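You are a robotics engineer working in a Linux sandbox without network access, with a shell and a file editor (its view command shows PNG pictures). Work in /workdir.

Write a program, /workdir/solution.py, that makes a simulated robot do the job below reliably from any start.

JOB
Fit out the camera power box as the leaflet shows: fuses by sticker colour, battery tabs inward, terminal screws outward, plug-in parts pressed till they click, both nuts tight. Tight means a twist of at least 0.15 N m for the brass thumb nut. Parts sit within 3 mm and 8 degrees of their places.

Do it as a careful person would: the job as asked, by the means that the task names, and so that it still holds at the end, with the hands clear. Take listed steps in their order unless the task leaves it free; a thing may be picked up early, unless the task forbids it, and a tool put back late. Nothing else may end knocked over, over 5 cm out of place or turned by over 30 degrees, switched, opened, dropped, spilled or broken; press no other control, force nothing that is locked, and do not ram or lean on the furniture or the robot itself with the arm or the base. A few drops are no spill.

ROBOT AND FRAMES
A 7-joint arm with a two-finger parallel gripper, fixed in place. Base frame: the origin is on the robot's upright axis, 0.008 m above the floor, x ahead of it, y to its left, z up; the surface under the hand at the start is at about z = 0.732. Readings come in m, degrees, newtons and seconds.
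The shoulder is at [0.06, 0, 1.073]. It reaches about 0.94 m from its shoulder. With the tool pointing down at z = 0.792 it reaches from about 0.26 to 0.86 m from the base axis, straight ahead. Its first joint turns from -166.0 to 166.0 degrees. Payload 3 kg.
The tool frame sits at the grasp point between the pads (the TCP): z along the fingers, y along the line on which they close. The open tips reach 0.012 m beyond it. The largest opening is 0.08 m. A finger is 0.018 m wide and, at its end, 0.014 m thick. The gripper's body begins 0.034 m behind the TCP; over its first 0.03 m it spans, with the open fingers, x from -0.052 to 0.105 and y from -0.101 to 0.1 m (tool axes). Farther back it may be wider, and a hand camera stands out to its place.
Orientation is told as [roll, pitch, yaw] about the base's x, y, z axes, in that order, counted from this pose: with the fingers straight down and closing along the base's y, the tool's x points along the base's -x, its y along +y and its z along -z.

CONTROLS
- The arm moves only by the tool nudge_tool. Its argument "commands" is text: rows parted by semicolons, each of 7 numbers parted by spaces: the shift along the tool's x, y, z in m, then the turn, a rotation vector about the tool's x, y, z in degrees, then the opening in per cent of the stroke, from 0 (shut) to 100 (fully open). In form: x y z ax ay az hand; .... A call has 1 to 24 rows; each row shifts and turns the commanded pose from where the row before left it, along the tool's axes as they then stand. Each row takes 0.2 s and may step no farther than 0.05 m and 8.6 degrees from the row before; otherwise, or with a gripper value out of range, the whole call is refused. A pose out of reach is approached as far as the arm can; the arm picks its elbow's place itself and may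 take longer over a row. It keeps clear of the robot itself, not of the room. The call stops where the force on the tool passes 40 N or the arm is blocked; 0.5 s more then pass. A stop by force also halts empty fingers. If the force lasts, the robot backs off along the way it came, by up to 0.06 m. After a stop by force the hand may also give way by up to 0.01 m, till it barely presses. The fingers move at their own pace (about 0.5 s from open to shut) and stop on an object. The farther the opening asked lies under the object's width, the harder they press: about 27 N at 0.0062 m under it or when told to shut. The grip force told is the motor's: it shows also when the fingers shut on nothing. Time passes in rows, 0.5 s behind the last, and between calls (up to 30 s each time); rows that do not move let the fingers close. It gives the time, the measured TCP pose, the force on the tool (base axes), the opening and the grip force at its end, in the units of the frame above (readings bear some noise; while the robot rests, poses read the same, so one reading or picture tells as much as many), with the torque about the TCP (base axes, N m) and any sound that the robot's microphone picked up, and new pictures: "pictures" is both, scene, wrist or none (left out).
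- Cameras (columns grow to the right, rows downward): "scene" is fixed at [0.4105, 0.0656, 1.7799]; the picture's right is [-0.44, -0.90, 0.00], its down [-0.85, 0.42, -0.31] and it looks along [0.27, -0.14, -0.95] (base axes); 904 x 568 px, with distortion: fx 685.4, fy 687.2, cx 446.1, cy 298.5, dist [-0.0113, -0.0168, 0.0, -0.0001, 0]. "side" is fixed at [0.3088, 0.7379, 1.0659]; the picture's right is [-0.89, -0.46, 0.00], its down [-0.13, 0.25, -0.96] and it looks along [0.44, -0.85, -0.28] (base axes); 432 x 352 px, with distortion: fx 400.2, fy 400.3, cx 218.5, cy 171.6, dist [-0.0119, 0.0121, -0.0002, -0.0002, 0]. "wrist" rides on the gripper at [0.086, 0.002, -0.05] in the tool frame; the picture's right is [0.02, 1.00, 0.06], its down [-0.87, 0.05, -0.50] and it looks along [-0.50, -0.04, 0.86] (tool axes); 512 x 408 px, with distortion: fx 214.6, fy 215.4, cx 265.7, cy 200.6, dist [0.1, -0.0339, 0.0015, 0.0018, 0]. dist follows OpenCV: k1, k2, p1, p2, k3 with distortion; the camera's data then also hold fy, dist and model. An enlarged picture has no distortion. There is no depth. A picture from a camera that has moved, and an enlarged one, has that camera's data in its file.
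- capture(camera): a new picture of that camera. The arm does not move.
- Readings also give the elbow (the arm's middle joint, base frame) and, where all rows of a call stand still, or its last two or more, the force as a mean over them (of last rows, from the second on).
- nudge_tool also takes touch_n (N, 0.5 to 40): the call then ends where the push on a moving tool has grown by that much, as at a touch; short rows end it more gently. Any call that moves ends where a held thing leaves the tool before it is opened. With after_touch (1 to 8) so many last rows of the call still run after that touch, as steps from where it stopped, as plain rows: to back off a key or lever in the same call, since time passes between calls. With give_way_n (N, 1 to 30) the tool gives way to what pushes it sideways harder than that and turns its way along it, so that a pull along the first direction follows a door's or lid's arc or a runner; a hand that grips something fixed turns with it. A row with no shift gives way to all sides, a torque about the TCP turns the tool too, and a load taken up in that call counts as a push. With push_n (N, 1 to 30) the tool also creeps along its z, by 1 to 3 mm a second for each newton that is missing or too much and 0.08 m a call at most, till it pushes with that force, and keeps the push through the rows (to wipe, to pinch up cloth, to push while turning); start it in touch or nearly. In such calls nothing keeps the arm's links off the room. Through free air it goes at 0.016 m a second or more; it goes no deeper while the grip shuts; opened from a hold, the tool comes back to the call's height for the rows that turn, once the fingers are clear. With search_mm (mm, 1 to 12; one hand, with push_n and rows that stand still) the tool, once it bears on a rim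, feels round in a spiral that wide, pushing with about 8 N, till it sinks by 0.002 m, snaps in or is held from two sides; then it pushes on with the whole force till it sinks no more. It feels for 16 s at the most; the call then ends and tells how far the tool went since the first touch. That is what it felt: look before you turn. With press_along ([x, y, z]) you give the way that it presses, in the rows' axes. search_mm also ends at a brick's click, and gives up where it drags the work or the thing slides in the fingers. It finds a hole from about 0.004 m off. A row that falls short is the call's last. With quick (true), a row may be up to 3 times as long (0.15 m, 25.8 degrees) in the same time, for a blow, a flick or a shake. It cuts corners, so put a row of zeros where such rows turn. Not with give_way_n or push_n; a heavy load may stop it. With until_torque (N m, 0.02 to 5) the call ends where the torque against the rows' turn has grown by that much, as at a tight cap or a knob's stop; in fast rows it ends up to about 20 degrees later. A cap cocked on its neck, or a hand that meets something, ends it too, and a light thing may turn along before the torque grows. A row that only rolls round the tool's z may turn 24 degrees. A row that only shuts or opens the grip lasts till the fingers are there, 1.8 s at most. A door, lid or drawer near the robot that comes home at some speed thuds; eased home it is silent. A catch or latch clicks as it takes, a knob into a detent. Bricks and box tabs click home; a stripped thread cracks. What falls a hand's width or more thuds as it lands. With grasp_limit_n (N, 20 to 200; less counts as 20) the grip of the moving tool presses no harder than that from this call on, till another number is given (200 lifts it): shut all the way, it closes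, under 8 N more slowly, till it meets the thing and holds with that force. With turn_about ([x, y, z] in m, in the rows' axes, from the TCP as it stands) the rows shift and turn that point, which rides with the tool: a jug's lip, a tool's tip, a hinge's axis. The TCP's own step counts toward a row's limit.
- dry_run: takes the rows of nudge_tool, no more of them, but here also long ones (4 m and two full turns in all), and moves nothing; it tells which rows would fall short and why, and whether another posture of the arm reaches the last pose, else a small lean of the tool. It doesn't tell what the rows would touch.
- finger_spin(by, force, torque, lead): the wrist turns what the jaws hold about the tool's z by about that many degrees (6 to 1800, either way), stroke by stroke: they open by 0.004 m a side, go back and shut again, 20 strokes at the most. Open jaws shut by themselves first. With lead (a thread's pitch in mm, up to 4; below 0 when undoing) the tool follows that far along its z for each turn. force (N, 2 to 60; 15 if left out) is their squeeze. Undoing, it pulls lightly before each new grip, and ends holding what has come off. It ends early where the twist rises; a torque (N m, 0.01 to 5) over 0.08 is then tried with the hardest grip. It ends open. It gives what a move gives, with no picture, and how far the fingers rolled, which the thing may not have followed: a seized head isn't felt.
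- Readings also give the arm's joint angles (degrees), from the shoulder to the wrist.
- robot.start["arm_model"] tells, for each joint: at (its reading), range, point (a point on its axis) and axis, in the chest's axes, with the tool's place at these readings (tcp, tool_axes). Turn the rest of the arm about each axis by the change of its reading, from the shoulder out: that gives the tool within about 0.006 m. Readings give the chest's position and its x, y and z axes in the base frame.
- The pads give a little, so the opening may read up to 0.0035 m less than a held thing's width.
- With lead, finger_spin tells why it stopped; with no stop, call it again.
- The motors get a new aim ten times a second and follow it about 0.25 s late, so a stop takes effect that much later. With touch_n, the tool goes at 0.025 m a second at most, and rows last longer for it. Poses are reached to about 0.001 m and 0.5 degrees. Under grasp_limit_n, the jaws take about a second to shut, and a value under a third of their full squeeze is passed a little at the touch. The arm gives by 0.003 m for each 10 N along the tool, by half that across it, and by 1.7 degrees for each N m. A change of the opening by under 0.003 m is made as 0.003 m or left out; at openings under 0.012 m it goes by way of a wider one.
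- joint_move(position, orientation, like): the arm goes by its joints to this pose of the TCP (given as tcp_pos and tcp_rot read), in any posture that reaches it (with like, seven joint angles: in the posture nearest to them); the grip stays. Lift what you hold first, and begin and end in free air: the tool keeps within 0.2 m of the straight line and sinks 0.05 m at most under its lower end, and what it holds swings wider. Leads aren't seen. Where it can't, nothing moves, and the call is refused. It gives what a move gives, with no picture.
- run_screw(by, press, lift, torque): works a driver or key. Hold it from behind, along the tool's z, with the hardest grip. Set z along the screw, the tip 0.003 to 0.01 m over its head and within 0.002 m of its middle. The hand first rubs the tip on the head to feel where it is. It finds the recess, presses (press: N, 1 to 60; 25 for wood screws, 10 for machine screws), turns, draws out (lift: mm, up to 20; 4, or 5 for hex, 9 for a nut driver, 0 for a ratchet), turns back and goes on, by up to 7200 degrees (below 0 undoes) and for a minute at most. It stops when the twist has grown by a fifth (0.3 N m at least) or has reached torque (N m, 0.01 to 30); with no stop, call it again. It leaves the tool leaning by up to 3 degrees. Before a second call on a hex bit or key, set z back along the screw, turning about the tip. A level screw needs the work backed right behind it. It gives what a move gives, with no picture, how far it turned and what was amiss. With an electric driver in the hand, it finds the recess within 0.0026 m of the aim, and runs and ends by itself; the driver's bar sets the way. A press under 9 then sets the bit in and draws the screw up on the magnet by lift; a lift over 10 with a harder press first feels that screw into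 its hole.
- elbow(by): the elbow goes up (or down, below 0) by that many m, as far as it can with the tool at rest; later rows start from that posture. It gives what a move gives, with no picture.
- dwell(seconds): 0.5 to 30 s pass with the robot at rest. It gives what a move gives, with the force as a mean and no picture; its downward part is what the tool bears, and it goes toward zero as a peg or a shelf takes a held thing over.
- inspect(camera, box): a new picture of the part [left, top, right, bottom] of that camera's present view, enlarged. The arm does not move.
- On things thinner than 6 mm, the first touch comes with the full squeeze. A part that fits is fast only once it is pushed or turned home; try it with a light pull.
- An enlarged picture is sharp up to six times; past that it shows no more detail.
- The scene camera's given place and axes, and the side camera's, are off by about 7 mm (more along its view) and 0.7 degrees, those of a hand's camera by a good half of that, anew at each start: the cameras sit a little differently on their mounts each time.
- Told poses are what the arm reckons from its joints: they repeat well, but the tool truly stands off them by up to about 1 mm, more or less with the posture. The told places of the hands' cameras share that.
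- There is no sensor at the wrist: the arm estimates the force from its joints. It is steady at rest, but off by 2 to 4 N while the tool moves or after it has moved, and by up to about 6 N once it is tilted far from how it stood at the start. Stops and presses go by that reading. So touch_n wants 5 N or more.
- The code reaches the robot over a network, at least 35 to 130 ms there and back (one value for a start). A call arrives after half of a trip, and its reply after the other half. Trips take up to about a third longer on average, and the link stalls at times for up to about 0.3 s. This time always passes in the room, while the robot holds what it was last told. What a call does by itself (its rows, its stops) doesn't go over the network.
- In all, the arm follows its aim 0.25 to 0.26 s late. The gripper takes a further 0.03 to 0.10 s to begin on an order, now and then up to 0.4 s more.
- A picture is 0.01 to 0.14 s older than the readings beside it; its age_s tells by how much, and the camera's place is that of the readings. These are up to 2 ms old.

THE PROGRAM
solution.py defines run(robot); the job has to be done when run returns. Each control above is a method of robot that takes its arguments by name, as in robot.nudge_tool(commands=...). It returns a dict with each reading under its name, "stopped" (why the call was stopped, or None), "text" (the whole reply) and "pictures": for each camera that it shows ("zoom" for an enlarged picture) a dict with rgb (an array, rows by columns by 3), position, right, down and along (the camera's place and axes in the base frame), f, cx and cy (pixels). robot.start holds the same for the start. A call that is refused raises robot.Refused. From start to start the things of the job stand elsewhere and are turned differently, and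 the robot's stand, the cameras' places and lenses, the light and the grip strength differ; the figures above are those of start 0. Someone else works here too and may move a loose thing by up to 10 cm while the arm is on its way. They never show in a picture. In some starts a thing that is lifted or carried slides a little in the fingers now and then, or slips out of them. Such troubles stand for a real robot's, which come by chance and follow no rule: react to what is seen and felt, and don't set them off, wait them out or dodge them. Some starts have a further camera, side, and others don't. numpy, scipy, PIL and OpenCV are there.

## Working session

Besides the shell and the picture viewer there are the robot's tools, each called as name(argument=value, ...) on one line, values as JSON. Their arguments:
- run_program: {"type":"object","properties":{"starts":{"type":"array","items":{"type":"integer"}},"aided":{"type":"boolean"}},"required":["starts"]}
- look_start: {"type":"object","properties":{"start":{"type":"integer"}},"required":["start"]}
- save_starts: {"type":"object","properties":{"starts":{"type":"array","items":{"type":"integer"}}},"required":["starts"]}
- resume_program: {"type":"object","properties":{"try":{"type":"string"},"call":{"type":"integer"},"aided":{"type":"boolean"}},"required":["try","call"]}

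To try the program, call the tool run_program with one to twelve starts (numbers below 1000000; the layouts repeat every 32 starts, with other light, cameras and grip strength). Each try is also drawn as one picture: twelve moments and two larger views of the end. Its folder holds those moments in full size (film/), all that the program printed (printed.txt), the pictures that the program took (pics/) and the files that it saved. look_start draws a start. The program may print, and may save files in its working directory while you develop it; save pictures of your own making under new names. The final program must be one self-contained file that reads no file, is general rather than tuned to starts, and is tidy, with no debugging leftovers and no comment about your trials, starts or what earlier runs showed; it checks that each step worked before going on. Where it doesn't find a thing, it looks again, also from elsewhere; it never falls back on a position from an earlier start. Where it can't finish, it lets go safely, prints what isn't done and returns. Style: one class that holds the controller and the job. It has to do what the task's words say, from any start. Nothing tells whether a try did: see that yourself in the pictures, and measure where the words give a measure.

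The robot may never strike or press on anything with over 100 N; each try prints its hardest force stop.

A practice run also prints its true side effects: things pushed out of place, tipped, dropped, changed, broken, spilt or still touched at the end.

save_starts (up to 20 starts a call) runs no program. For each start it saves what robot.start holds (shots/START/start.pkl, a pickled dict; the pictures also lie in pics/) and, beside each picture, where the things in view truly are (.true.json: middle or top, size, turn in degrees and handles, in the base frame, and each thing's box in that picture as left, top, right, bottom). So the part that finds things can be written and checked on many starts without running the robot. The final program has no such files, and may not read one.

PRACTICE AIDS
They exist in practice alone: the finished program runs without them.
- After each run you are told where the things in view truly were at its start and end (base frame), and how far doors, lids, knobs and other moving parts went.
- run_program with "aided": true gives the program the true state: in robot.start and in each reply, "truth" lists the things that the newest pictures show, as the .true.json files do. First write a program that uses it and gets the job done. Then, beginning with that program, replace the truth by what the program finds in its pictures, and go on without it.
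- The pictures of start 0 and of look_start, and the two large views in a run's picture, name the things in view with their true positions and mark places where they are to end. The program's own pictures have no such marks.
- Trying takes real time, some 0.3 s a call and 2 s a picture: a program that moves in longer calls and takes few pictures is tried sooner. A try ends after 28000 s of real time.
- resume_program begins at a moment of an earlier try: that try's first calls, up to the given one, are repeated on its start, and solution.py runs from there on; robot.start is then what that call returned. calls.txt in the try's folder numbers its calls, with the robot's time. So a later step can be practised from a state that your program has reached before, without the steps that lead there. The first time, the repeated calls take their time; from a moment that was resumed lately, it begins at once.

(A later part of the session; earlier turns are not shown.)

run_program(starts=[54,55,56,57,58,59,60,61,62,63,102,103])

```text
start 54: the program ran to its end; ended at 2256 s after 1082 calls; force stops 1, the hardest at 44 N; side effects: none; picture: runs/068_start54/film.png
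truly, at the start (base frame, m): stand-by battery middle [0.793, -0.209, 0.782], turned -68.0 degrees; battery strap middle [0.67, -0.17, 0.767], turned -103.0 degrees; orange fuse middle [0.671, 0.322, 0.759], turned 49.0 degrees; terminal block middle [0.476, 0.377, 0.755], turned 81.0 degrees; purple fuse middle [0.712, 0.514, 0.75], turned 103.0 degrees; terminal block middle [0.496, 0.295, 0.755], turned -132.0 degrees; red fuse middle [0.678, 0.361, 0.759], turned 115.0 degrees; terminal block middle [0.507, 0.384, 0.758], turned 99.0 degrees; red fuse middle [0.661, 0.265, 0.768], turned -86.0 degrees; terminal block middle [0.535, 0.312, 0.764], turned 100.0 degrees; orange fuse middle [0.703, 0.323, 0.759], turned -104.0 degrees; terminal block middle [0.572, 0.458, 0.764], turned -95.0 degrees; purple fuse middle [0.675, 0.471, 0.759], turned 170.0 degrees; terminal block middle [0.604, 0.323, 0.764], turned 57.0 degrees; relay middle [0.585, -0.129, 0.77], turned -11.0 degrees; supply module middle [0.775, 0.328, 0.771], turned -92.0 degrees
truly, at the end (base frame, m): stand-by battery middle [0.747, 0.014, 0.785], turned -86.0 degrees; battery strap middle [0.748, 0.014, 0.813], turned -86.0 degrees; orange fuse middle [0.665, 0.194, 0.783], turned -86.0 degrees; terminal block middle [0.634, 0.031, 0.782], turned -86.0 degrees; purple fuse middle [0.666, 0.162, 0.783], turned -86.0 degrees; terminal block middle [0.63, 0.095, 0.782], turned -86.0 degrees; red fuse middle [0.671, 0.098, 0.783], turned -85.0 degrees; terminal block middle [0.623, 0.191, 0.782], turned -86.0 degrees; red fuse middle [0.669, 0.13, 0.783], turned -86.0 degrees; terminal block middle [0.628, 0.127, 0.782], turned -86.0 degrees; orange fuse middle [0.674, 0.066, 0.783],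 turned -86.0 degrees; terminal block middle [0.632, 0.063, 0.782], turned -86.0 degrees; purple fuse middle [0.675, 0.034, 0.783], turned 94.0 degrees; terminal block middle [0.625, 0.159, 0.782], turned -86.0 degrees; relay middle [0.659, -0.03, 0.784], turned -85.0 degrees; supply module middle [0.736, 0.164, 0.775], turned 94.0 degrees
Trying again: the orange fuse slipped out of the fingers
Trying again: the purple fuse slipped out of the fingers
Trying again: the orange fuse slipped out of the fingers
Trying again: the purple fuse slipped out of the fingers
The power box is fitted out.

start 55: the program ran to its end; ended at 2652 s after 1331 calls; force stops 5, the hardest at 43 N; side effects: none; picture: runs/068_start55/film.png
truly, at the start (base frame, m): stand-by battery middle [0.826, 0.369, 0.775], turned 136.0 degrees; battery strap middle [0.733, 0.323, 0.762], turned 138.0 degrees; orange fuse middle [0.339, 0.705, 0.761], turned -42.0 degrees; terminal block middle [0.296, 0.564, 0.758], turned 152.0 degrees; purple fuse middle [0.337, 0.735, 0.753], turned 29.0 degrees; terminal block middle [0.142, 0.687, 0.748], turned -34.0 degrees; red fuse middle [0.392, 0.658, 0.761], turned -42.0 degrees; terminal block middle [0.264, 0.64, 0.758], turned 121.0 degrees; red fuse middle [0.418, 0.634, 0.761], turned -42.0 degrees; terminal block middle [0.201, 0.732, 0.748], turned 173.0 degrees; orange fuse middle [0.294, 0.736, 0.753], turned 159.0 degrees; terminal block middle [0.39, 0.61, 0.758], turned 95.0 degrees; purple fuse middle [0.232, 0.794, 0.743], turned 170.0 degrees; terminal block middle [0.335, 0.575, 0.758], turned -47.0 degrees; relay middle [0.653, 0.268, 0.764], turned -108.0 degrees; supply module middle [0.445, 0.784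, 0.765], turned 167.0 degrees
truly, at the end (base frame, m): stand-by battery middle [0.649, 0.501, 0.779], turned -43.0 degrees; battery strap middle [0.65, 0.5, 0.807], turned 137.0 degrees; orange fuse middle [0.464, 0.578, 0.776], turned -43.0 degrees; terminal block middle [0.482, 0.503, 0.776], turned -43.0 degrees; purple fuse middle [0.487, 0.556, 0.777], turned -44.0 degrees; terminal block middle [0.506, 0.481, 0.776], turned -43.0 degrees; red fuse middle [0.511, 0.534, 0.776], turned -44.0 degrees; terminal block middle [0.53, 0.458, 0.776], turned -44.0 degrees; red fuse middle [0.535, 0.511, 0.776], turned -43.0 degrees; terminal block middle [0.553, 0.436, 0.776], turned -43.0 degrees; orange fuse middle [0.559, 0.489, 0.776], turned -43.0 degrees; terminal block middle [0.435, 0.548, 0.776], turned -44.0 degrees; purple fuse middle [0.582, 0.467, 0.776], turned -43.0 degrees; terminal block middle [0.459, 0.525, 0.776], turned -43.0 degrees; relay middle [0.613, 0.407, 0.777], turned -44.0 degrees; supply module middle [0.538, 0.605, 0.769], turned -43.0 degrees
Trying again: the supply slipped out of the fingers
Trying again: the fuse did not go into the holder
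Trying again: no way was found to take the purple fuse
Trying again: the purple fuse slipped out of the fingers
Trying again: the fingers did not take the terminal
The power box is fitted out.

start 56: the program ran to its end; ended at 2318 s after 1091 calls; force stops 0; side effects: none; picture: runs/068_start56/film.png
truly, at the start (base frame, m): stand-by battery middle [0.824, 0.287, 0.773], turned 53.0 degrees; battery strap middle [0.697, 0.256, 0.76], turned -51.0 degrees; orange fuse middle [0.352, 0.701, 0.759], turned -51.0 degrees; terminal block middle [0.254, 0.633, 0.756], turned -171.0 degrees; purple fuse middle [0.372, 0.795, 0.751], turned 8.0 degrees; terminal block middle [0.192, 0.735, 0.746], turned -71.0 degrees; red fuse middle [0.396, 0.647, 0.759], turned -51.0 degrees; terminal block middle [0.223, 0.744, 0.746], turned -76.0 degrees; red fuse middle [0.418, 0.621, 0.759], turned -51.0 degrees; terminal block middle [0.261, 0.547, 0.746], turned -6.0 degrees; orange fuse middle [0.374, 0.674, 0.759], turned -51.0 degrees; terminal block middle [0.277, 0.589, 0.756], turned 144.0 degrees; purple fuse middle [0.328, 0.749, 0.751], turned -131.0 degrees; terminal block middle [0.317, 0.592, 0.756], turned -15.0 degrees; relay middle [0.585, 0.241, 0.762], turned -28.0 degrees; supply module middle [0.425, 0.775, 0.763], turned 105.0 degrees
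truly, at the end (base frame, m): stand-by battery middle [0.63, 0.464, 0.776], turned -51.0 degrees; battery strap middle [0.63, 0.466, 0.804], turned -51.0 degrees; orange fuse middle [0.54, 0.466, 0.774], turned -51.0 degrees; terminal block middle [0.448, 0.514, 0.773], turned -51.0 degrees; purple fuse middle [0.56, 0.441, 0.774], turned -51.0 degrees; terminal block middle [0.528, 0.415, 0.773], turned -51.0 degrees; red fuse middle [0.5, 0.515, 0.774], turned -51.0 degrees; terminal block middle [0.508, 0.439, 0.773], turned -51.0 degrees; red fuse middle [0.52, 0.49, 0.774], turned -51.0 degrees; terminal block middle [0.488, 0.464, 0.773], turned -51.0 degrees; orange fuse middle [0.46, 0.564, 0.774], turned -51.0 degrees; terminal block middle [0.468, 0.489, 0.773], turned -50.0 degrees; purple fuse middle [0.479, 0.539, 0.774], turned 129.0 degrees; terminal block middle [0.428, 0.538, 0.773], turned -50.0 degrees; relay middle [0.583, 0.378, 0.775], turned -51.0 degrees; supply module middle [0.535, 0.581, 0.766], turned 129.0 degrees
Trying again: the fingers did not take the nut
Trying again: the purple fuse slipped out of the fingers
Trying again: the fingers did not take the purple fuse
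The power box is fitted out.

start 57: the program ran to its end; ended at 2270 s after 1047 calls; force stops 0; side effects: none; picture: runs/068_start57/film.png
truly, at the start (base frame, m): stand-by battery middle [0.7, -0.418, 0.782], turned 122.0 degrees; battery strap middle [0.609, -0.426, 0.766], turned 114.0 degrees; orange fuse middle [0.729, 0.156, 0.759], turned -28.0 degrees; terminal block middle [0.575, 0.142, 0.764], turned -99.0 degrees; purple fuse middle [0.748, 0.263, 0.754], turned 98.0 degrees; terminal block middle [0.596, 0.225, 0.764], turned 130.0 degrees; red fuse middle [0.733, 0.206, 0.759], turned -27.0 degrees; terminal block middle [0.656, 0.072, 0.764], turned -64.0 degrees; red fuse middle [0.691, 0.047, 0.767], turned -97.0 degrees; terminal block middle [0.666, 0.278, 0.754], turned -76.0 degrees; orange fuse middle [0.726, 0.093, 0.759], turned -163.0 degrees; terminal block middle [0.659, 0.036, 0.764], turned -147.0 degrees; purple fuse middle [0.711, 0.256, 0.759], turned 2.0 degrees; terminal block middle [0.649, 0.2, 0.764], turned -168.0 degrees; relay middle [0.542, -0.332, 0.77], turned -44.0 degrees; supply module middle [0.839, 0.114, 0.771], turned 122.0 degrees
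truly, at the end (base frame, m): stand-by battery middle [0.728, -0.224, 0.786], turned -97.0 degrees; battery strap middle [0.729, -0.224, 0.815], turned 83.0 degrees; orange fuse middle [0.664, -0.156, 0.783], turned -97.0 degrees; terminal block middle [0.63, -0.086, 0.783], turned -97.0 degrees; purple fuse middle [0.676, -0.058, 0.783], turned -97.0 degrees; terminal block middle [0.618, -0.184, 0.783], turned -97.0 degrees; red fuse middle [0.668, -0.123, 0.783], turned -97.0 degrees; terminal block middle [0.634, -0.053, 0.783], turned -97.0 degrees; red fuse middle [0.672, -0.091, 0.783], turned -97.0 degrees; terminal block middle [0.626, -0.118, 0.783], turned -97.0 degrees; orange fuse middle [0.68, -0.025, 0.783], turned -97.0 degrees; terminal block middle [0.637, -0.02, 0.783], turned -97.0 degrees; purple fuse middle [0.66, -0.189, 0.783], turned -97.0 degrees; terminal block middle [0.622, -0.151, 0.783], turned -97.0 degrees; relay middle [0.63, -0.251, 0.784], turned -96.0 degrees; supply module middle [0.747, -0.07, 0.775], turned 83.0 degrees
Trying again: the fingers did not get round the purple fuse
The power box is fitted out.

start 58: the program ran to its end; ended at 2218 s after 1043 calls; force stops 0; side effects: none; picture: runs/068_start58/film.png
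truly, at the start (base frame, m): stand-by battery middle [0.806, -0.188, 0.786], turned 114.0 degrees; battery strap middle [0.673, -0.198, 0.772], turned 112.0 degrees; orange fuse middle [0.67, 0.363, 0.762], turned 38.0 degrees; terminal block middle [0.504, 0.452, 0.767], turned 138.0 degrees; purple fuse middle [0.616, 0.289, 0.762], turned 152.0 degrees; terminal block middle [0.48, 0.375, 0.76], turned 132.0 degrees; red fuse middle [0.668, 0.398, 0.762], turned 98.0 degrees; terminal block middle [0.584, 0.384, 0.767], turned 11.0 degrees; red fuse middle [0.648, 0.275, 0.771], turned -85.0 degrees; terminal block middle [0.53, 0.328, 0.767], turned -150.0 degrees; orange fuse middle [0.641, 0.348, 0.771], turned -85.0 degrees; terminal block middle [0.575, 0.247, 0.767], turned 101.0 degrees; purple fuse middle [0.658, 0.447, 0.762], turned 165.0 degrees; terminal block middle [0.582, 0.467, 0.767], turned 93.0 degrees; relay middle [0.642, -0.27, 0.774], turned 89.0 degrees; supply module middle [0.764, 0.34, 0.775], turned 1.0 degrees
truly, at the end (base frame, m): stand-by battery middle [0.745, 0.012, 0.789], turned -84.0 degrees; battery strap middle [0.745, 0.012, 0.819], turned 95.0 degrees; orange fuse middle [0.666, 0.066, 0.787], turned -85.0 degrees; terminal block middle [0.619, 0.096, 0.786], turned -85.0 degrees; purple fuse middle [0.657, 0.167, 0.787], turned -85.0 degrees; terminal block middle [0.625, 0.029, 0.786], turned -84.0 degrees; red fuse middle [0.663, 0.1, 0.787], turned -85.0 degrees; terminal block middle [0.613, 0.163, 0.786], turned -85.0 degrees; red fuse middle [0.659, 0.133, 0.787], turned -85.0 degrees; terminal block middle [0.616, 0.129, 0.786], turned -85.0 degrees; orange fuse middle [0.653, 0.2, 0.787], turned -84.0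 degrees; terminal block middle [0.61, 0.196, 0.786], turned -85.0 degrees; purple fuse middle [0.669, 0.033, 0.787], turned -84.0 degrees; terminal block middle [0.622, 0.062, 0.786], turned -85.0 degrees; relay middle [0.652, -0.036, 0.788], turned 96.0 degrees; supply module middle [0.73, 0.171, 0.779], turned -85.0 degrees
Trying again: the fingers did not get round the red fuse
Trying again: the terminal slipped out of the fingers
Trying again: the terminal slipped out of the fingers
The power box is fitted out.

start 59: the program ran to its end; ended at 2349 s after 1057 calls; force stops 0; side effects: none; picture: runs/068_start59/film.png
truly, at the start (base frame, m): stand-by battery middle [0.811, 0.287, 0.766], turned -65.0 degrees; battery strap middle [0.773, 0.186, 0.753], turned -47.0 degrees; orange fuse middle [0.393, 0.707, 0.744], turned -171.0 degrees; terminal block middle [0.28, 0.644, 0.74], turned 108.0 degrees; purple fuse middle [0.411, 0.653, 0.744], turned -58.0 degrees; terminal block middle [0.446, 0.501, 0.749], turned 175.0 degrees; red fuse middle [0.448, 0.553, 0.752], turned -47.0 degrees; terminal block middle [0.222, 0.608, 0.74], turned 173.0 degrees; red fuse middle [0.472, 0.528, 0.752], turned -47.0 degrees; terminal block middle [0.292, 0.562, 0.749], turned 74.0 degrees; orange fuse middle [0.457, 0.609, 0.744], turned 156.0 degrees; terminal block middle [0.396, 0.551, 0.749], turned 31.0 degrees; purple fuse middle [0.373, 0.677, 0.744], turned -97.0 degrees; terminal block middle [0.335, 0.44, 0.74], turned 135.0 degrees; relay middle [0.737, 0.089, 0.755], turned -169.0 degrees; supply module middle [0.527, 0.682, 0.756], turned 174.0 degrees
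truly, at the end (base frame, m): stand-by battery middle [0.694, 0.388, 0.77], turned -47.0 degrees; battery strap middle [0.695, 0.389, 0.797], turned -47.0 degrees; orange fuse middle [0.604, 0.383, 0.767], turned -47.0 degrees; terminal block middle [0.553, 0.378, 0.767], turned -47.0 degrees; purple fuse middle [0.626, 0.36, 0.767], turned -47.0 degrees; terminal block middle [0.488, 0.447, 0.767], turned -47.0 degrees; red fuse middle [0.583, 0.406, 0.767], turned -46.0 degrees; terminal block middle [0.575, 0.355, 0.767], turned -47.0 degrees; red fuse middle [0.562, 0.429, 0.767], turned -47.0 degrees; terminal block middle [0.596, 0.332, 0.767], turned -47.0 degrees; orange fuse middle [0.518, 0.475, 0.767], turned -47.0 degrees; terminal block middle [0.51, 0.424, 0.767], turned -47.0 degrees; purple fuse middle [0.54, 0.452, 0.767], turned -47.0 degrees; terminal block middle [0.531, 0.401, 0.767], turned -47.0 degrees; relay middle [0.653, 0.3, 0.768], turned 133.0 degrees; supply module middle [0.592, 0.497, 0.76], turned 133.0 degrees
Trying again: the supply slipped out of the fingers
The power box is fitted out.

start 60: the program ran to its end; ended at 2427 s after 1065 calls; force stops 0; side effects: none; picture: runs/068_start60/film.png
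truly, at the start (base frame, m): stand-by battery middle [0.897, 0.269, 0.771], turned -14.0 degrees; battery strap middle [0.773, 0.25, 0.758], turned -29.0 degrees; orange fuse middle [0.431, 0.734, 0.748], turned 101.0 degrees; terminal block middle [0.348, 0.505, 0.746], turned 147.0 degrees; purple fuse middle [0.405, 0.644, 0.748], turned 66.0 degrees; terminal block middle [0.363, 0.629, 0.753], turned 32.0 degrees; red fuse middle [0.454, 0.616, 0.757], turned 132.0 degrees; terminal block middle [0.26, 0.659, 0.753], turned 109.0 degrees; red fuse middle [0.478, 0.59, 0.757], turned -46.0 degrees; terminal block middle [0.325, 0.717, 0.753], turned 125.0 degrees; orange fuse middle [0.477, 0.648, 0.748], turned -167.0 degrees; terminal block middle [0.281, 0.577, 0.747], turned 178.0 degrees; purple fuse middle [0.379, 0.694, 0.757], turned -46.0 degrees; terminal block middle [0.366, 0.532, 0.753], turned 121.0 degrees; relay middle [0.812, 0.3, 0.76], turned -23.0 degrees; supply module middle [0.498, 0.7, 0.761], turned 144.0 degrees
truly, at the end (base frame, m): stand-by battery middle [0.702, 0.443, 0.775], turned -45.0 degrees; battery strap middle [0.701, 0.444, 0.804], turned -46.0 degrees; orange fuse middle [0.517, 0.529, 0.772], turned -45.0 degrees; terminal block middle [0.579, 0.405, 0.772], turned -45.0 degrees; purple fuse middle [0.632, 0.411, 0.772], turned -45.0 degrees; terminal block middle [0.533, 0.452, 0.772], turned -45.0 degrees; red fuse middle [0.563, 0.482, 0.772], turned 135.0 degrees; terminal block middle [0.556, 0.428, 0.772], turned -45.0 degrees; red fuse middle [0.586, 0.458, 0.772], turned -45.0 degrees; terminal block middle [0.509, 0.475, 0.772], turned -45.0 degrees; orange fuse middle [0.61, 0.435, 0.772], turned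 -45.0 degrees; terminal block middle [0.602, 0.381, 0.772], turned -45.0 degrees; purple fuse middle [0.54, 0.506, 0.772], turned -45.0 degrees; terminal block middle [0.486, 0.499, 0.772], turned -45.0 degrees; relay middle [0.662, 0.35, 0.773], turned -45.0 degrees; supply module middle [0.593, 0.554, 0.765], turned 135.0 degrees
Trying again: the orange fuse slipped out of the fingers
The power box is fitted out.

start 61: the program ran to its end; ended at 2437 s after 1166 calls; force stops 0; side effects: none; picture: runs/068_start61/film.png
truly, at the start (base frame, m): stand-by battery middle [0.765, -0.319, 0.778], turned 172.0 degrees; battery strap middle [0.641, -0.339, 0.765], turned -65.0 degrees; orange fuse middle [0.718, 0.214, 0.764], turned -96.0 degrees; terminal block middle [0.62, 0.195, 0.761], turned 47.0 degrees; purple fuse middle [0.768, 0.279, 0.756], turned -71.0 degrees; terminal block middle [0.658, 0.194, 0.761], turned -172.0 degrees; red fuse middle [0.711, 0.145, 0.764], turned -96.0 degrees; terminal block middle [0.703, 0.349, 0.751], turned 99.0 degrees; red fuse middle [0.749, 0.161, 0.756], turned 59.0 degrees; terminal block middle [0.562, 0.255, 0.751], turned 167.0 degrees; orange fuse middle [0.694, 0.233, 0.756], turned -9.0 degrees; terminal block middle [0.678, 0.28, 0.761], turned 0.0 degrees; purple fuse middle [0.8, 0.285, 0.756], turned 11.0 degrees; terminal block middle [0.607, 0.259, 0.761], turned -69.0 degrees; relay middle [0.572, -0.307, 0.767], turned -77.0 degrees; supply module middle [0.85, 0.172, 0.768], turned -98.0 degrees
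truly, at the end (base frame, m): stand-by battery middle [0.75, -0.151, 0.782], turned -96.0 degrees; battery strap middle [0.75, -0.152, 0.81], turned -96.0 degrees; orange fuse middle [0.699, 0.04, 0.779], turned -96.0 degrees; terminal block middle [0.644, -0.083, 0.779], turned -96.0 degrees; purple fuse middle [0.683, -0.119, 0.779], turned -96.0 degrees; terminal block middle [0.648, -0.051, 0.779], turned -96.0 degrees; red fuse middle [0.692, -0.024, 0.779], turned -96.0 degrees; terminal block middle [0.657, 0.044, 0.779], turned -96.0 degrees; red fuse middle [0.689, -0.055, 0.779], turned -96.0 degrees; terminal block middle [0.641, -0.115, 0.779], turned -96.0 degrees; orange fuse middle [0.685, -0.087, 0.779], turned -96.0 degrees; terminal block middle [0.654, 0.012, 0.779], turned -96.0 degrees; purple fuse middle [0.695, 0.008, 0.779], turned -96.0 degrees; terminal block middle [0.651, -0.019, 0.779], turned -96.0 degrees; relay middle [0.655, -0.18, 0.78], turned -96.0 degrees; supply module middle [0.764, -0.002, 0.772], turned -95.0 degrees
Trying again: the nut slipped out of the fingers
Trying again: the fingers did not take the terminal
Trying again: the terminal slipped out of the fingers
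Trying again: the terminal slipped out of the fingers
Trying again: the terminal slipped out of the fingers
Trying again: the terminal slipped out of the fingers
The power box is fitted out.

start 62: the program ran to its end; ended at 2235 s after 1000 calls; force stops 0; side effects: none; picture: runs/068_start62/film.png
truly, at the start (base frame, m): stand-by battery middle [0.77, -0.338, 0.775], turned -37.0 degrees; battery strap middle [0.678, -0.331, 0.763], turned 103.0 degrees; orange fuse middle [0.698, 0.292, 0.754], turned -57.0 degrees; terminal block middle [0.537, 0.391, 0.749], turned 83.0 degrees; purple fuse middle [0.726, 0.392, 0.744], turned -136.0 degrees; terminal block middle [0.555, 0.211, 0.758], turned -175.0 degrees; red fuse middle [0.68, 0.201, 0.754], turned 80.0 degrees; terminal block middle [0.652, 0.161, 0.758], turned 90.0 degrees; red fuse middle [0.717, 0.203, 0.754], turned -163.0 degrees; terminal block middle [0.631, 0.377, 0.749], turned 136.0 degrees; orange fuse middle [0.654, 0.248, 0.754], turned -28.0 degrees; terminal block middle [0.552, 0.33, 0.758], turned 2.0 degrees; purple fuse middle [0.719, 0.343, 0.754], turned -56.0 degrees; terminal block middle [0.589, 0.208, 0.758], turned 6.0 degrees; relay middle [0.707, -0.288, 0.764], turned 93.0 degrees; supply module middle [0.799, 0.217, 0.765], turned 102.0 degrees
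truly, at the end (base frame, m): stand-by battery middle [0.751, -0.102, 0.779], turned -89.0 degrees; battery strap middle [0.751, -0.103, 0.807], turned 91.0 degrees; orange fuse middle [0.679, 0.079, 0.776], turned -89.0 degrees; terminal block middle [0.64, -0.016, 0.776], turned -89.0 degrees; purple fuse middle [0.679, 0.048, 0.777], turned -89.0 degrees; terminal block middle [0.639, 0.016, 0.776], turned -89.0 degrees; red fuse middle [0.68, -0.015, 0.776], turned -89.0 degrees; terminal block middle [0.638, 0.079, 0.776], turned -89.0 degrees; red fuse middle [0.68, 0.016, 0.777], turned -89.0 degrees; terminal block middle [0.641, -0.079, 0.776], turned -89.0 degrees; orange fuse middle [0.681, -0.047, 0.776], turned -89.0 degrees; terminal block middle [0.64, -0.047, 0.776], turned -90.0 degrees; purple fuse middle [0.682, -0.078, 0.776], turned -89.0 degrees; terminal block middle [0.639, 0.047, 0.776], turned -89.0 degrees; relay middle [0.661, -0.14, 0.778], turned -179.0 degrees; supply module middle [0.748, 0.046, 0.769], turned 91.0 degrees
Trying again: the fingers did not take the red fuse
Trying again: the terminal slipped out of the fingers
The power box is fitted out.

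start 63: the program ran to its end; ended at 2284 s after 1085 calls; force stops 1, the hardest at 50 N; side effects: none; picture: runs/068_start63/film.png
truly, at the start (base frame, m): stand-by battery middle [0.883, 0.288, 0.775], turned 79.0 degrees; battery strap middle [0.768, 0.218, 0.758], turned 86.0 degrees; orange fuse middle [0.358, 0.658, 0.752], turned 143.0 degrees; terminal block middle [0.397, 0.622, 0.757], turned 78.0 degrees; purple fuse middle [0.391, 0.778, 0.752], turned -155.0 degrees; terminal block middle [0.326, 0.67, 0.757], turned 160.0 degrees; red fuse middle [0.474, 0.555, 0.752], turned 39.0 degrees; terminal block middle [0.219, 0.661, 0.748], turned -66.0 degrees; red fuse middle [0.41, 0.675, 0.752], turned 24.0 degrees; terminal block middle [0.278, 0.614, 0.757], turned 130.0 degrees; orange fuse middle [0.429, 0.626, 0.76], turned -46.0 degrees; terminal block middle [0.407, 0.587, 0.757], turned 91.0 degrees; purple fuse middle [0.462, 0.643, 0.752], turned 57.0 degrees; terminal block middle [0.417, 0.493, 0.761], turned 127.0 degrees; relay middle [0.652, 0.218, 0.763], turned 148.0 degrees; supply module middle [0.473, 0.695, 0.764], turned 137.0 degrees
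truly, at the end (base frame, m): stand-by battery middle [0.706, 0.435, 0.778], turned -46.0 degrees; battery strap middle [0.707, 0.436, 0.807], turned 134.0 degrees; orange fuse middle [0.615, 0.429, 0.776], turned -46.0 degrees; terminal block middle [0.518, 0.47, 0.775], turned -47.0 degrees; purple fuse middle [0.548, 0.499, 0.776], turned -46.0 degrees; terminal block middle [0.562, 0.423, 0.775], turned -46.0 degrees; red fuse middle [0.571, 0.476, 0.776], turned -46.0 degrees; terminal block middle [0.585, 0.4, 0.775], turned -47.0 degrees; red fuse middle [0.593, 0.452, 0.776], turned -46.0 degrees; terminal block middle [0.607, 0.376, 0.775], turned -46.0 degrees; orange fuse middle [0.526, 0.522, 0.776], turned -47.0 degrees; terminal block middle [0.54, 0.446, 0.775], turned -46.0 degrees; purple fuse middle [0.637, 0.405, 0.776], turned -46.0 degrees; terminal block middle [0.495, 0.493, 0.775], turned -47.0 degrees; relay middle [0.665, 0.344, 0.777], turned 133.0 degrees; supply module middle [0.601, 0.545, 0.768], turned 134.0 degrees
Trying again: no way was found to take the red fuse
The power box is fitted out.

start 102: the program ran to its end; ended at 2875 s after 1469 calls; force stops 0; side effects: none; picture: runs/068_start102/film.png
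truly, at the start (base frame, m): stand-by battery middle [0.707, -0.345, 0.776], turned 16.0 degrees; battery strap middle [0.616, -0.368, 0.763], turned 95.0 degrees; orange fuse middle [0.745, 0.245, 0.753], turned 17.0 degrees; terminal block middle [0.52, 0.216, 0.748], turned 29.0 degrees; purple fuse middle [0.785, 0.323, 0.743], turned 169.0 degrees; terminal block middle [0.622, 0.124, 0.758], turned 141.0 degrees; red fuse middle [0.678, 0.177, 0.753], turned -125.0 degrees; terminal block middle [0.538, 0.32, 0.748], turned -119.0 degrees; red fuse middle [0.72, 0.18, 0.753], turned 19.0 degrees; terminal block middle [0.567, 0.153, 0.758], turned -48.0 degrees; orange fuse middle [0.704, 0.139, 0.753], turned -82.0 degrees; terminal block middle [0.659, 0.332, 0.749], turned 51.0 degrees; purple fuse middle [0.708, 0.321, 0.743], turned 122.0 degrees; terminal block middle [0.495, 0.127, 0.748], turned -125.0 degrees; relay middle [0.536, -0.317, 0.765], turned -22.0 degrees; supply module middle [0.794, 0.163, 0.765], turned -51.0 degrees
truly, at the end (base frame, m): stand-by battery middle [0.72, -0.183, 0.78], turned -96.0 degrees; battery strap middle [0.721, -0.184, 0.809], turned 84.0 degrees; orange fuse middle [0.655, -0.117, 0.777], turned 84.0 degrees; terminal block middle [0.615, -0.079, 0.777], turned -96.0 degrees; purple fuse middle [0.651, -0.15, 0.777], turned -96.0 degrees; terminal block middle [0.626, 0.02, 0.777], turned -96.0 degrees; red fuse middle [0.658, -0.084, 0.777], turned -96.0 degrees; terminal block middle [0.619, -0.046, 0.777], turned -96.0 degrees; red fuse middle [0.662, -0.051, 0.777], turned 84.0 degrees; terminal block middle [0.608, -0.145, 0.777], turned -96.0 degrees; orange fuse middle [0.668, 0.015, 0.777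], turned -96.0 degrees; terminal block middle [0.622, -0.013, 0.777], turned -96.0 degrees; purple fuse middle [0.665, -0.018, 0.777], turned -96.0 degrees; terminal block middle [0.612, -0.112, 0.777], turned -95.0 degrees; relay middle [0.622, -0.212, 0.778], turned -96.0 degrees; supply module middle [0.736, -0.028, 0.769], turned -96.0 degrees
Trying again: the nut slipped out of the fingers
Trying again: the nut slipped out of the fingers
Trying again: the fingers did not take the nut
Trying again: the red fuse slipped out of the fingers
Trying again: the red fuse slipped out of the fingers
Trying again: the orange fuse slipped out of the fingers
Trying again: the purple fuse slipped out of the fingers
Trying again: the red fuse slipped out of the fingers
Trying again: the terminal slipped out of the fingers
The power box is fitted out.

start 103: the program ran to its end; ended at 2145 s after 1040 calls; force stops 0; side effects: none; picture: runs/068_start103/film.png
truly, at the start (base frame, m): stand-by battery middle [0.79, -0.388, 0.778], turned 123.0 degrees; battery strap middle [0.683, -0.368, 0.764], turned -83.0 degrees; orange fuse middle [0.661, 0.247, 0.755], turned 116.0 degrees; terminal block middle [0.595, 0.094, 0.76], turned 82.0 degrees; purple fuse middle [0.677, 0.278, 0.755], turned -138.0 degrees; terminal block middle [0.563, 0.263, 0.76], turned 171.0 degrees; red fuse middle [0.694, 0.155, 0.755], turned 168.0 degrees; terminal block middle [0.574, 0.31, 0.76], turned 24.0 degrees; red fuse middle [0.639, 0.114, 0.763], turned -83.0 degrees; terminal block middle [0.483, 0.306, 0.76], turned 75.0 degrees; orange fuse middle [0.63, 0.187, 0.763], turned -83.0 degrees; terminal block middle [0.52, 0.113, 0.76], turned 66.0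 degrees; purple fuse middle [0.634, 0.28, 0.755], turned -160.0 degrees; terminal block middle [0.47, 0.202, 0.75], turned -73.0 degrees; relay middle [0.569, -0.271, 0.766], turned 52.0 degrees; supply module middle [0.754, 0.21, 0.767], turned -17.0 degrees
truly, at the end (base frame, m): stand-by battery middle [0.741, -0.144, 0.782], turned -83.0 degrees; battery strap middle [0.742, -0.144, 0.811], turned -83.0 degrees; orange fuse middle [0.661, -0.093, 0.779], turned -83.0 degrees; terminal block middle [0.622, -0.132, 0.779], turned -83.0 degrees; purple fuse middle [0.65, 0.007, 0.779], turned -83.0 degrees; terminal block middle [0.61, -0.032, 0.779], turned -83.0 degrees; red fuse middle [0.658, -0.06, 0.779], turned -83.0 degrees; terminal block middle [0.606, 0.002, 0.779], turned -83.0 degrees; red fuse middle [0.654, -0.026, 0.779], turned -83.0 degrees; terminal block middle [0.618, -0.098, 0.779], turned -83.0 degrees; orange fuse middle [0.646, 0.04, 0.779], turned -83.0 degrees; terminal block middle [0.602, 0.035, 0.779], turned -83.0 degrees; purple fuse middle [0.665, -0.126, 0.779], turned -83.0 degrees; terminal block middle [0.614, -0.065, 0.779], turned -83.0 degrees; relay middle [0.651, -0.195, 0.78], turned 7.0 degrees; supply module middle [0.723, 0.013, 0.771], turned -83.0 degrees
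Trying again: the terminal slipped out of the fingers
Trying again: the terminal slipped out of the fingers
Trying again: the terminal slipped out of the fingers
The power box is fitted out.
```

```bash
cd /workdir && ./mk final && wc -l solution.py && awk 'length>120' solution.py | head; grep -n -i -E "debug|pickle|open\(|truth|imwrite|\.save|start [0-9]|trial|earlier run" solution.py | head -20; cat mk; ls s
```

```text
1819 solution.py
1819 solution.py
444:TRIALS = ((0, 0), (0, 1.2), (0, -1.2), (1.2, 0), (-1.2, 0), (1, 1), (-1, -1), (1, -1), (-1, 1), (0, 2.4), (0, -2.4))
1505:        for x, y in TRIALS:
1506:            trial = shifted(target, levelled(place)[:3, :3] @ (x, y, 0))
1508:                self.line_up(shifted(trial, Z * (entry + 3)))
1510:                self.run_path([shifted(self.aim, 2 * Z), shifted(trial, Z * (entry + 2))])
1511:            self.creep(shifted(trial, -0.8 * Z), 1.5, touch)
#!/bin/bash
cd /workdir
if [ "$1" = final ]; then cat s/[0-9]*.py > solution.py; else cat s/[0-8]*.py s/x_debug.py $@ > solution.py; fi
python -c "import ast;ast.parse(open('solution.py').read())" && wc -l solution.py
00_head.py
05_kit.py
10_control.py
20_box.py
30_parts.py
40_search.py
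50_plan.py
60_handle.py
80_job.py
99_tail.py
x_debug.py
x_gather.py
x_hand.py
x_spy.py
x_t.py
```

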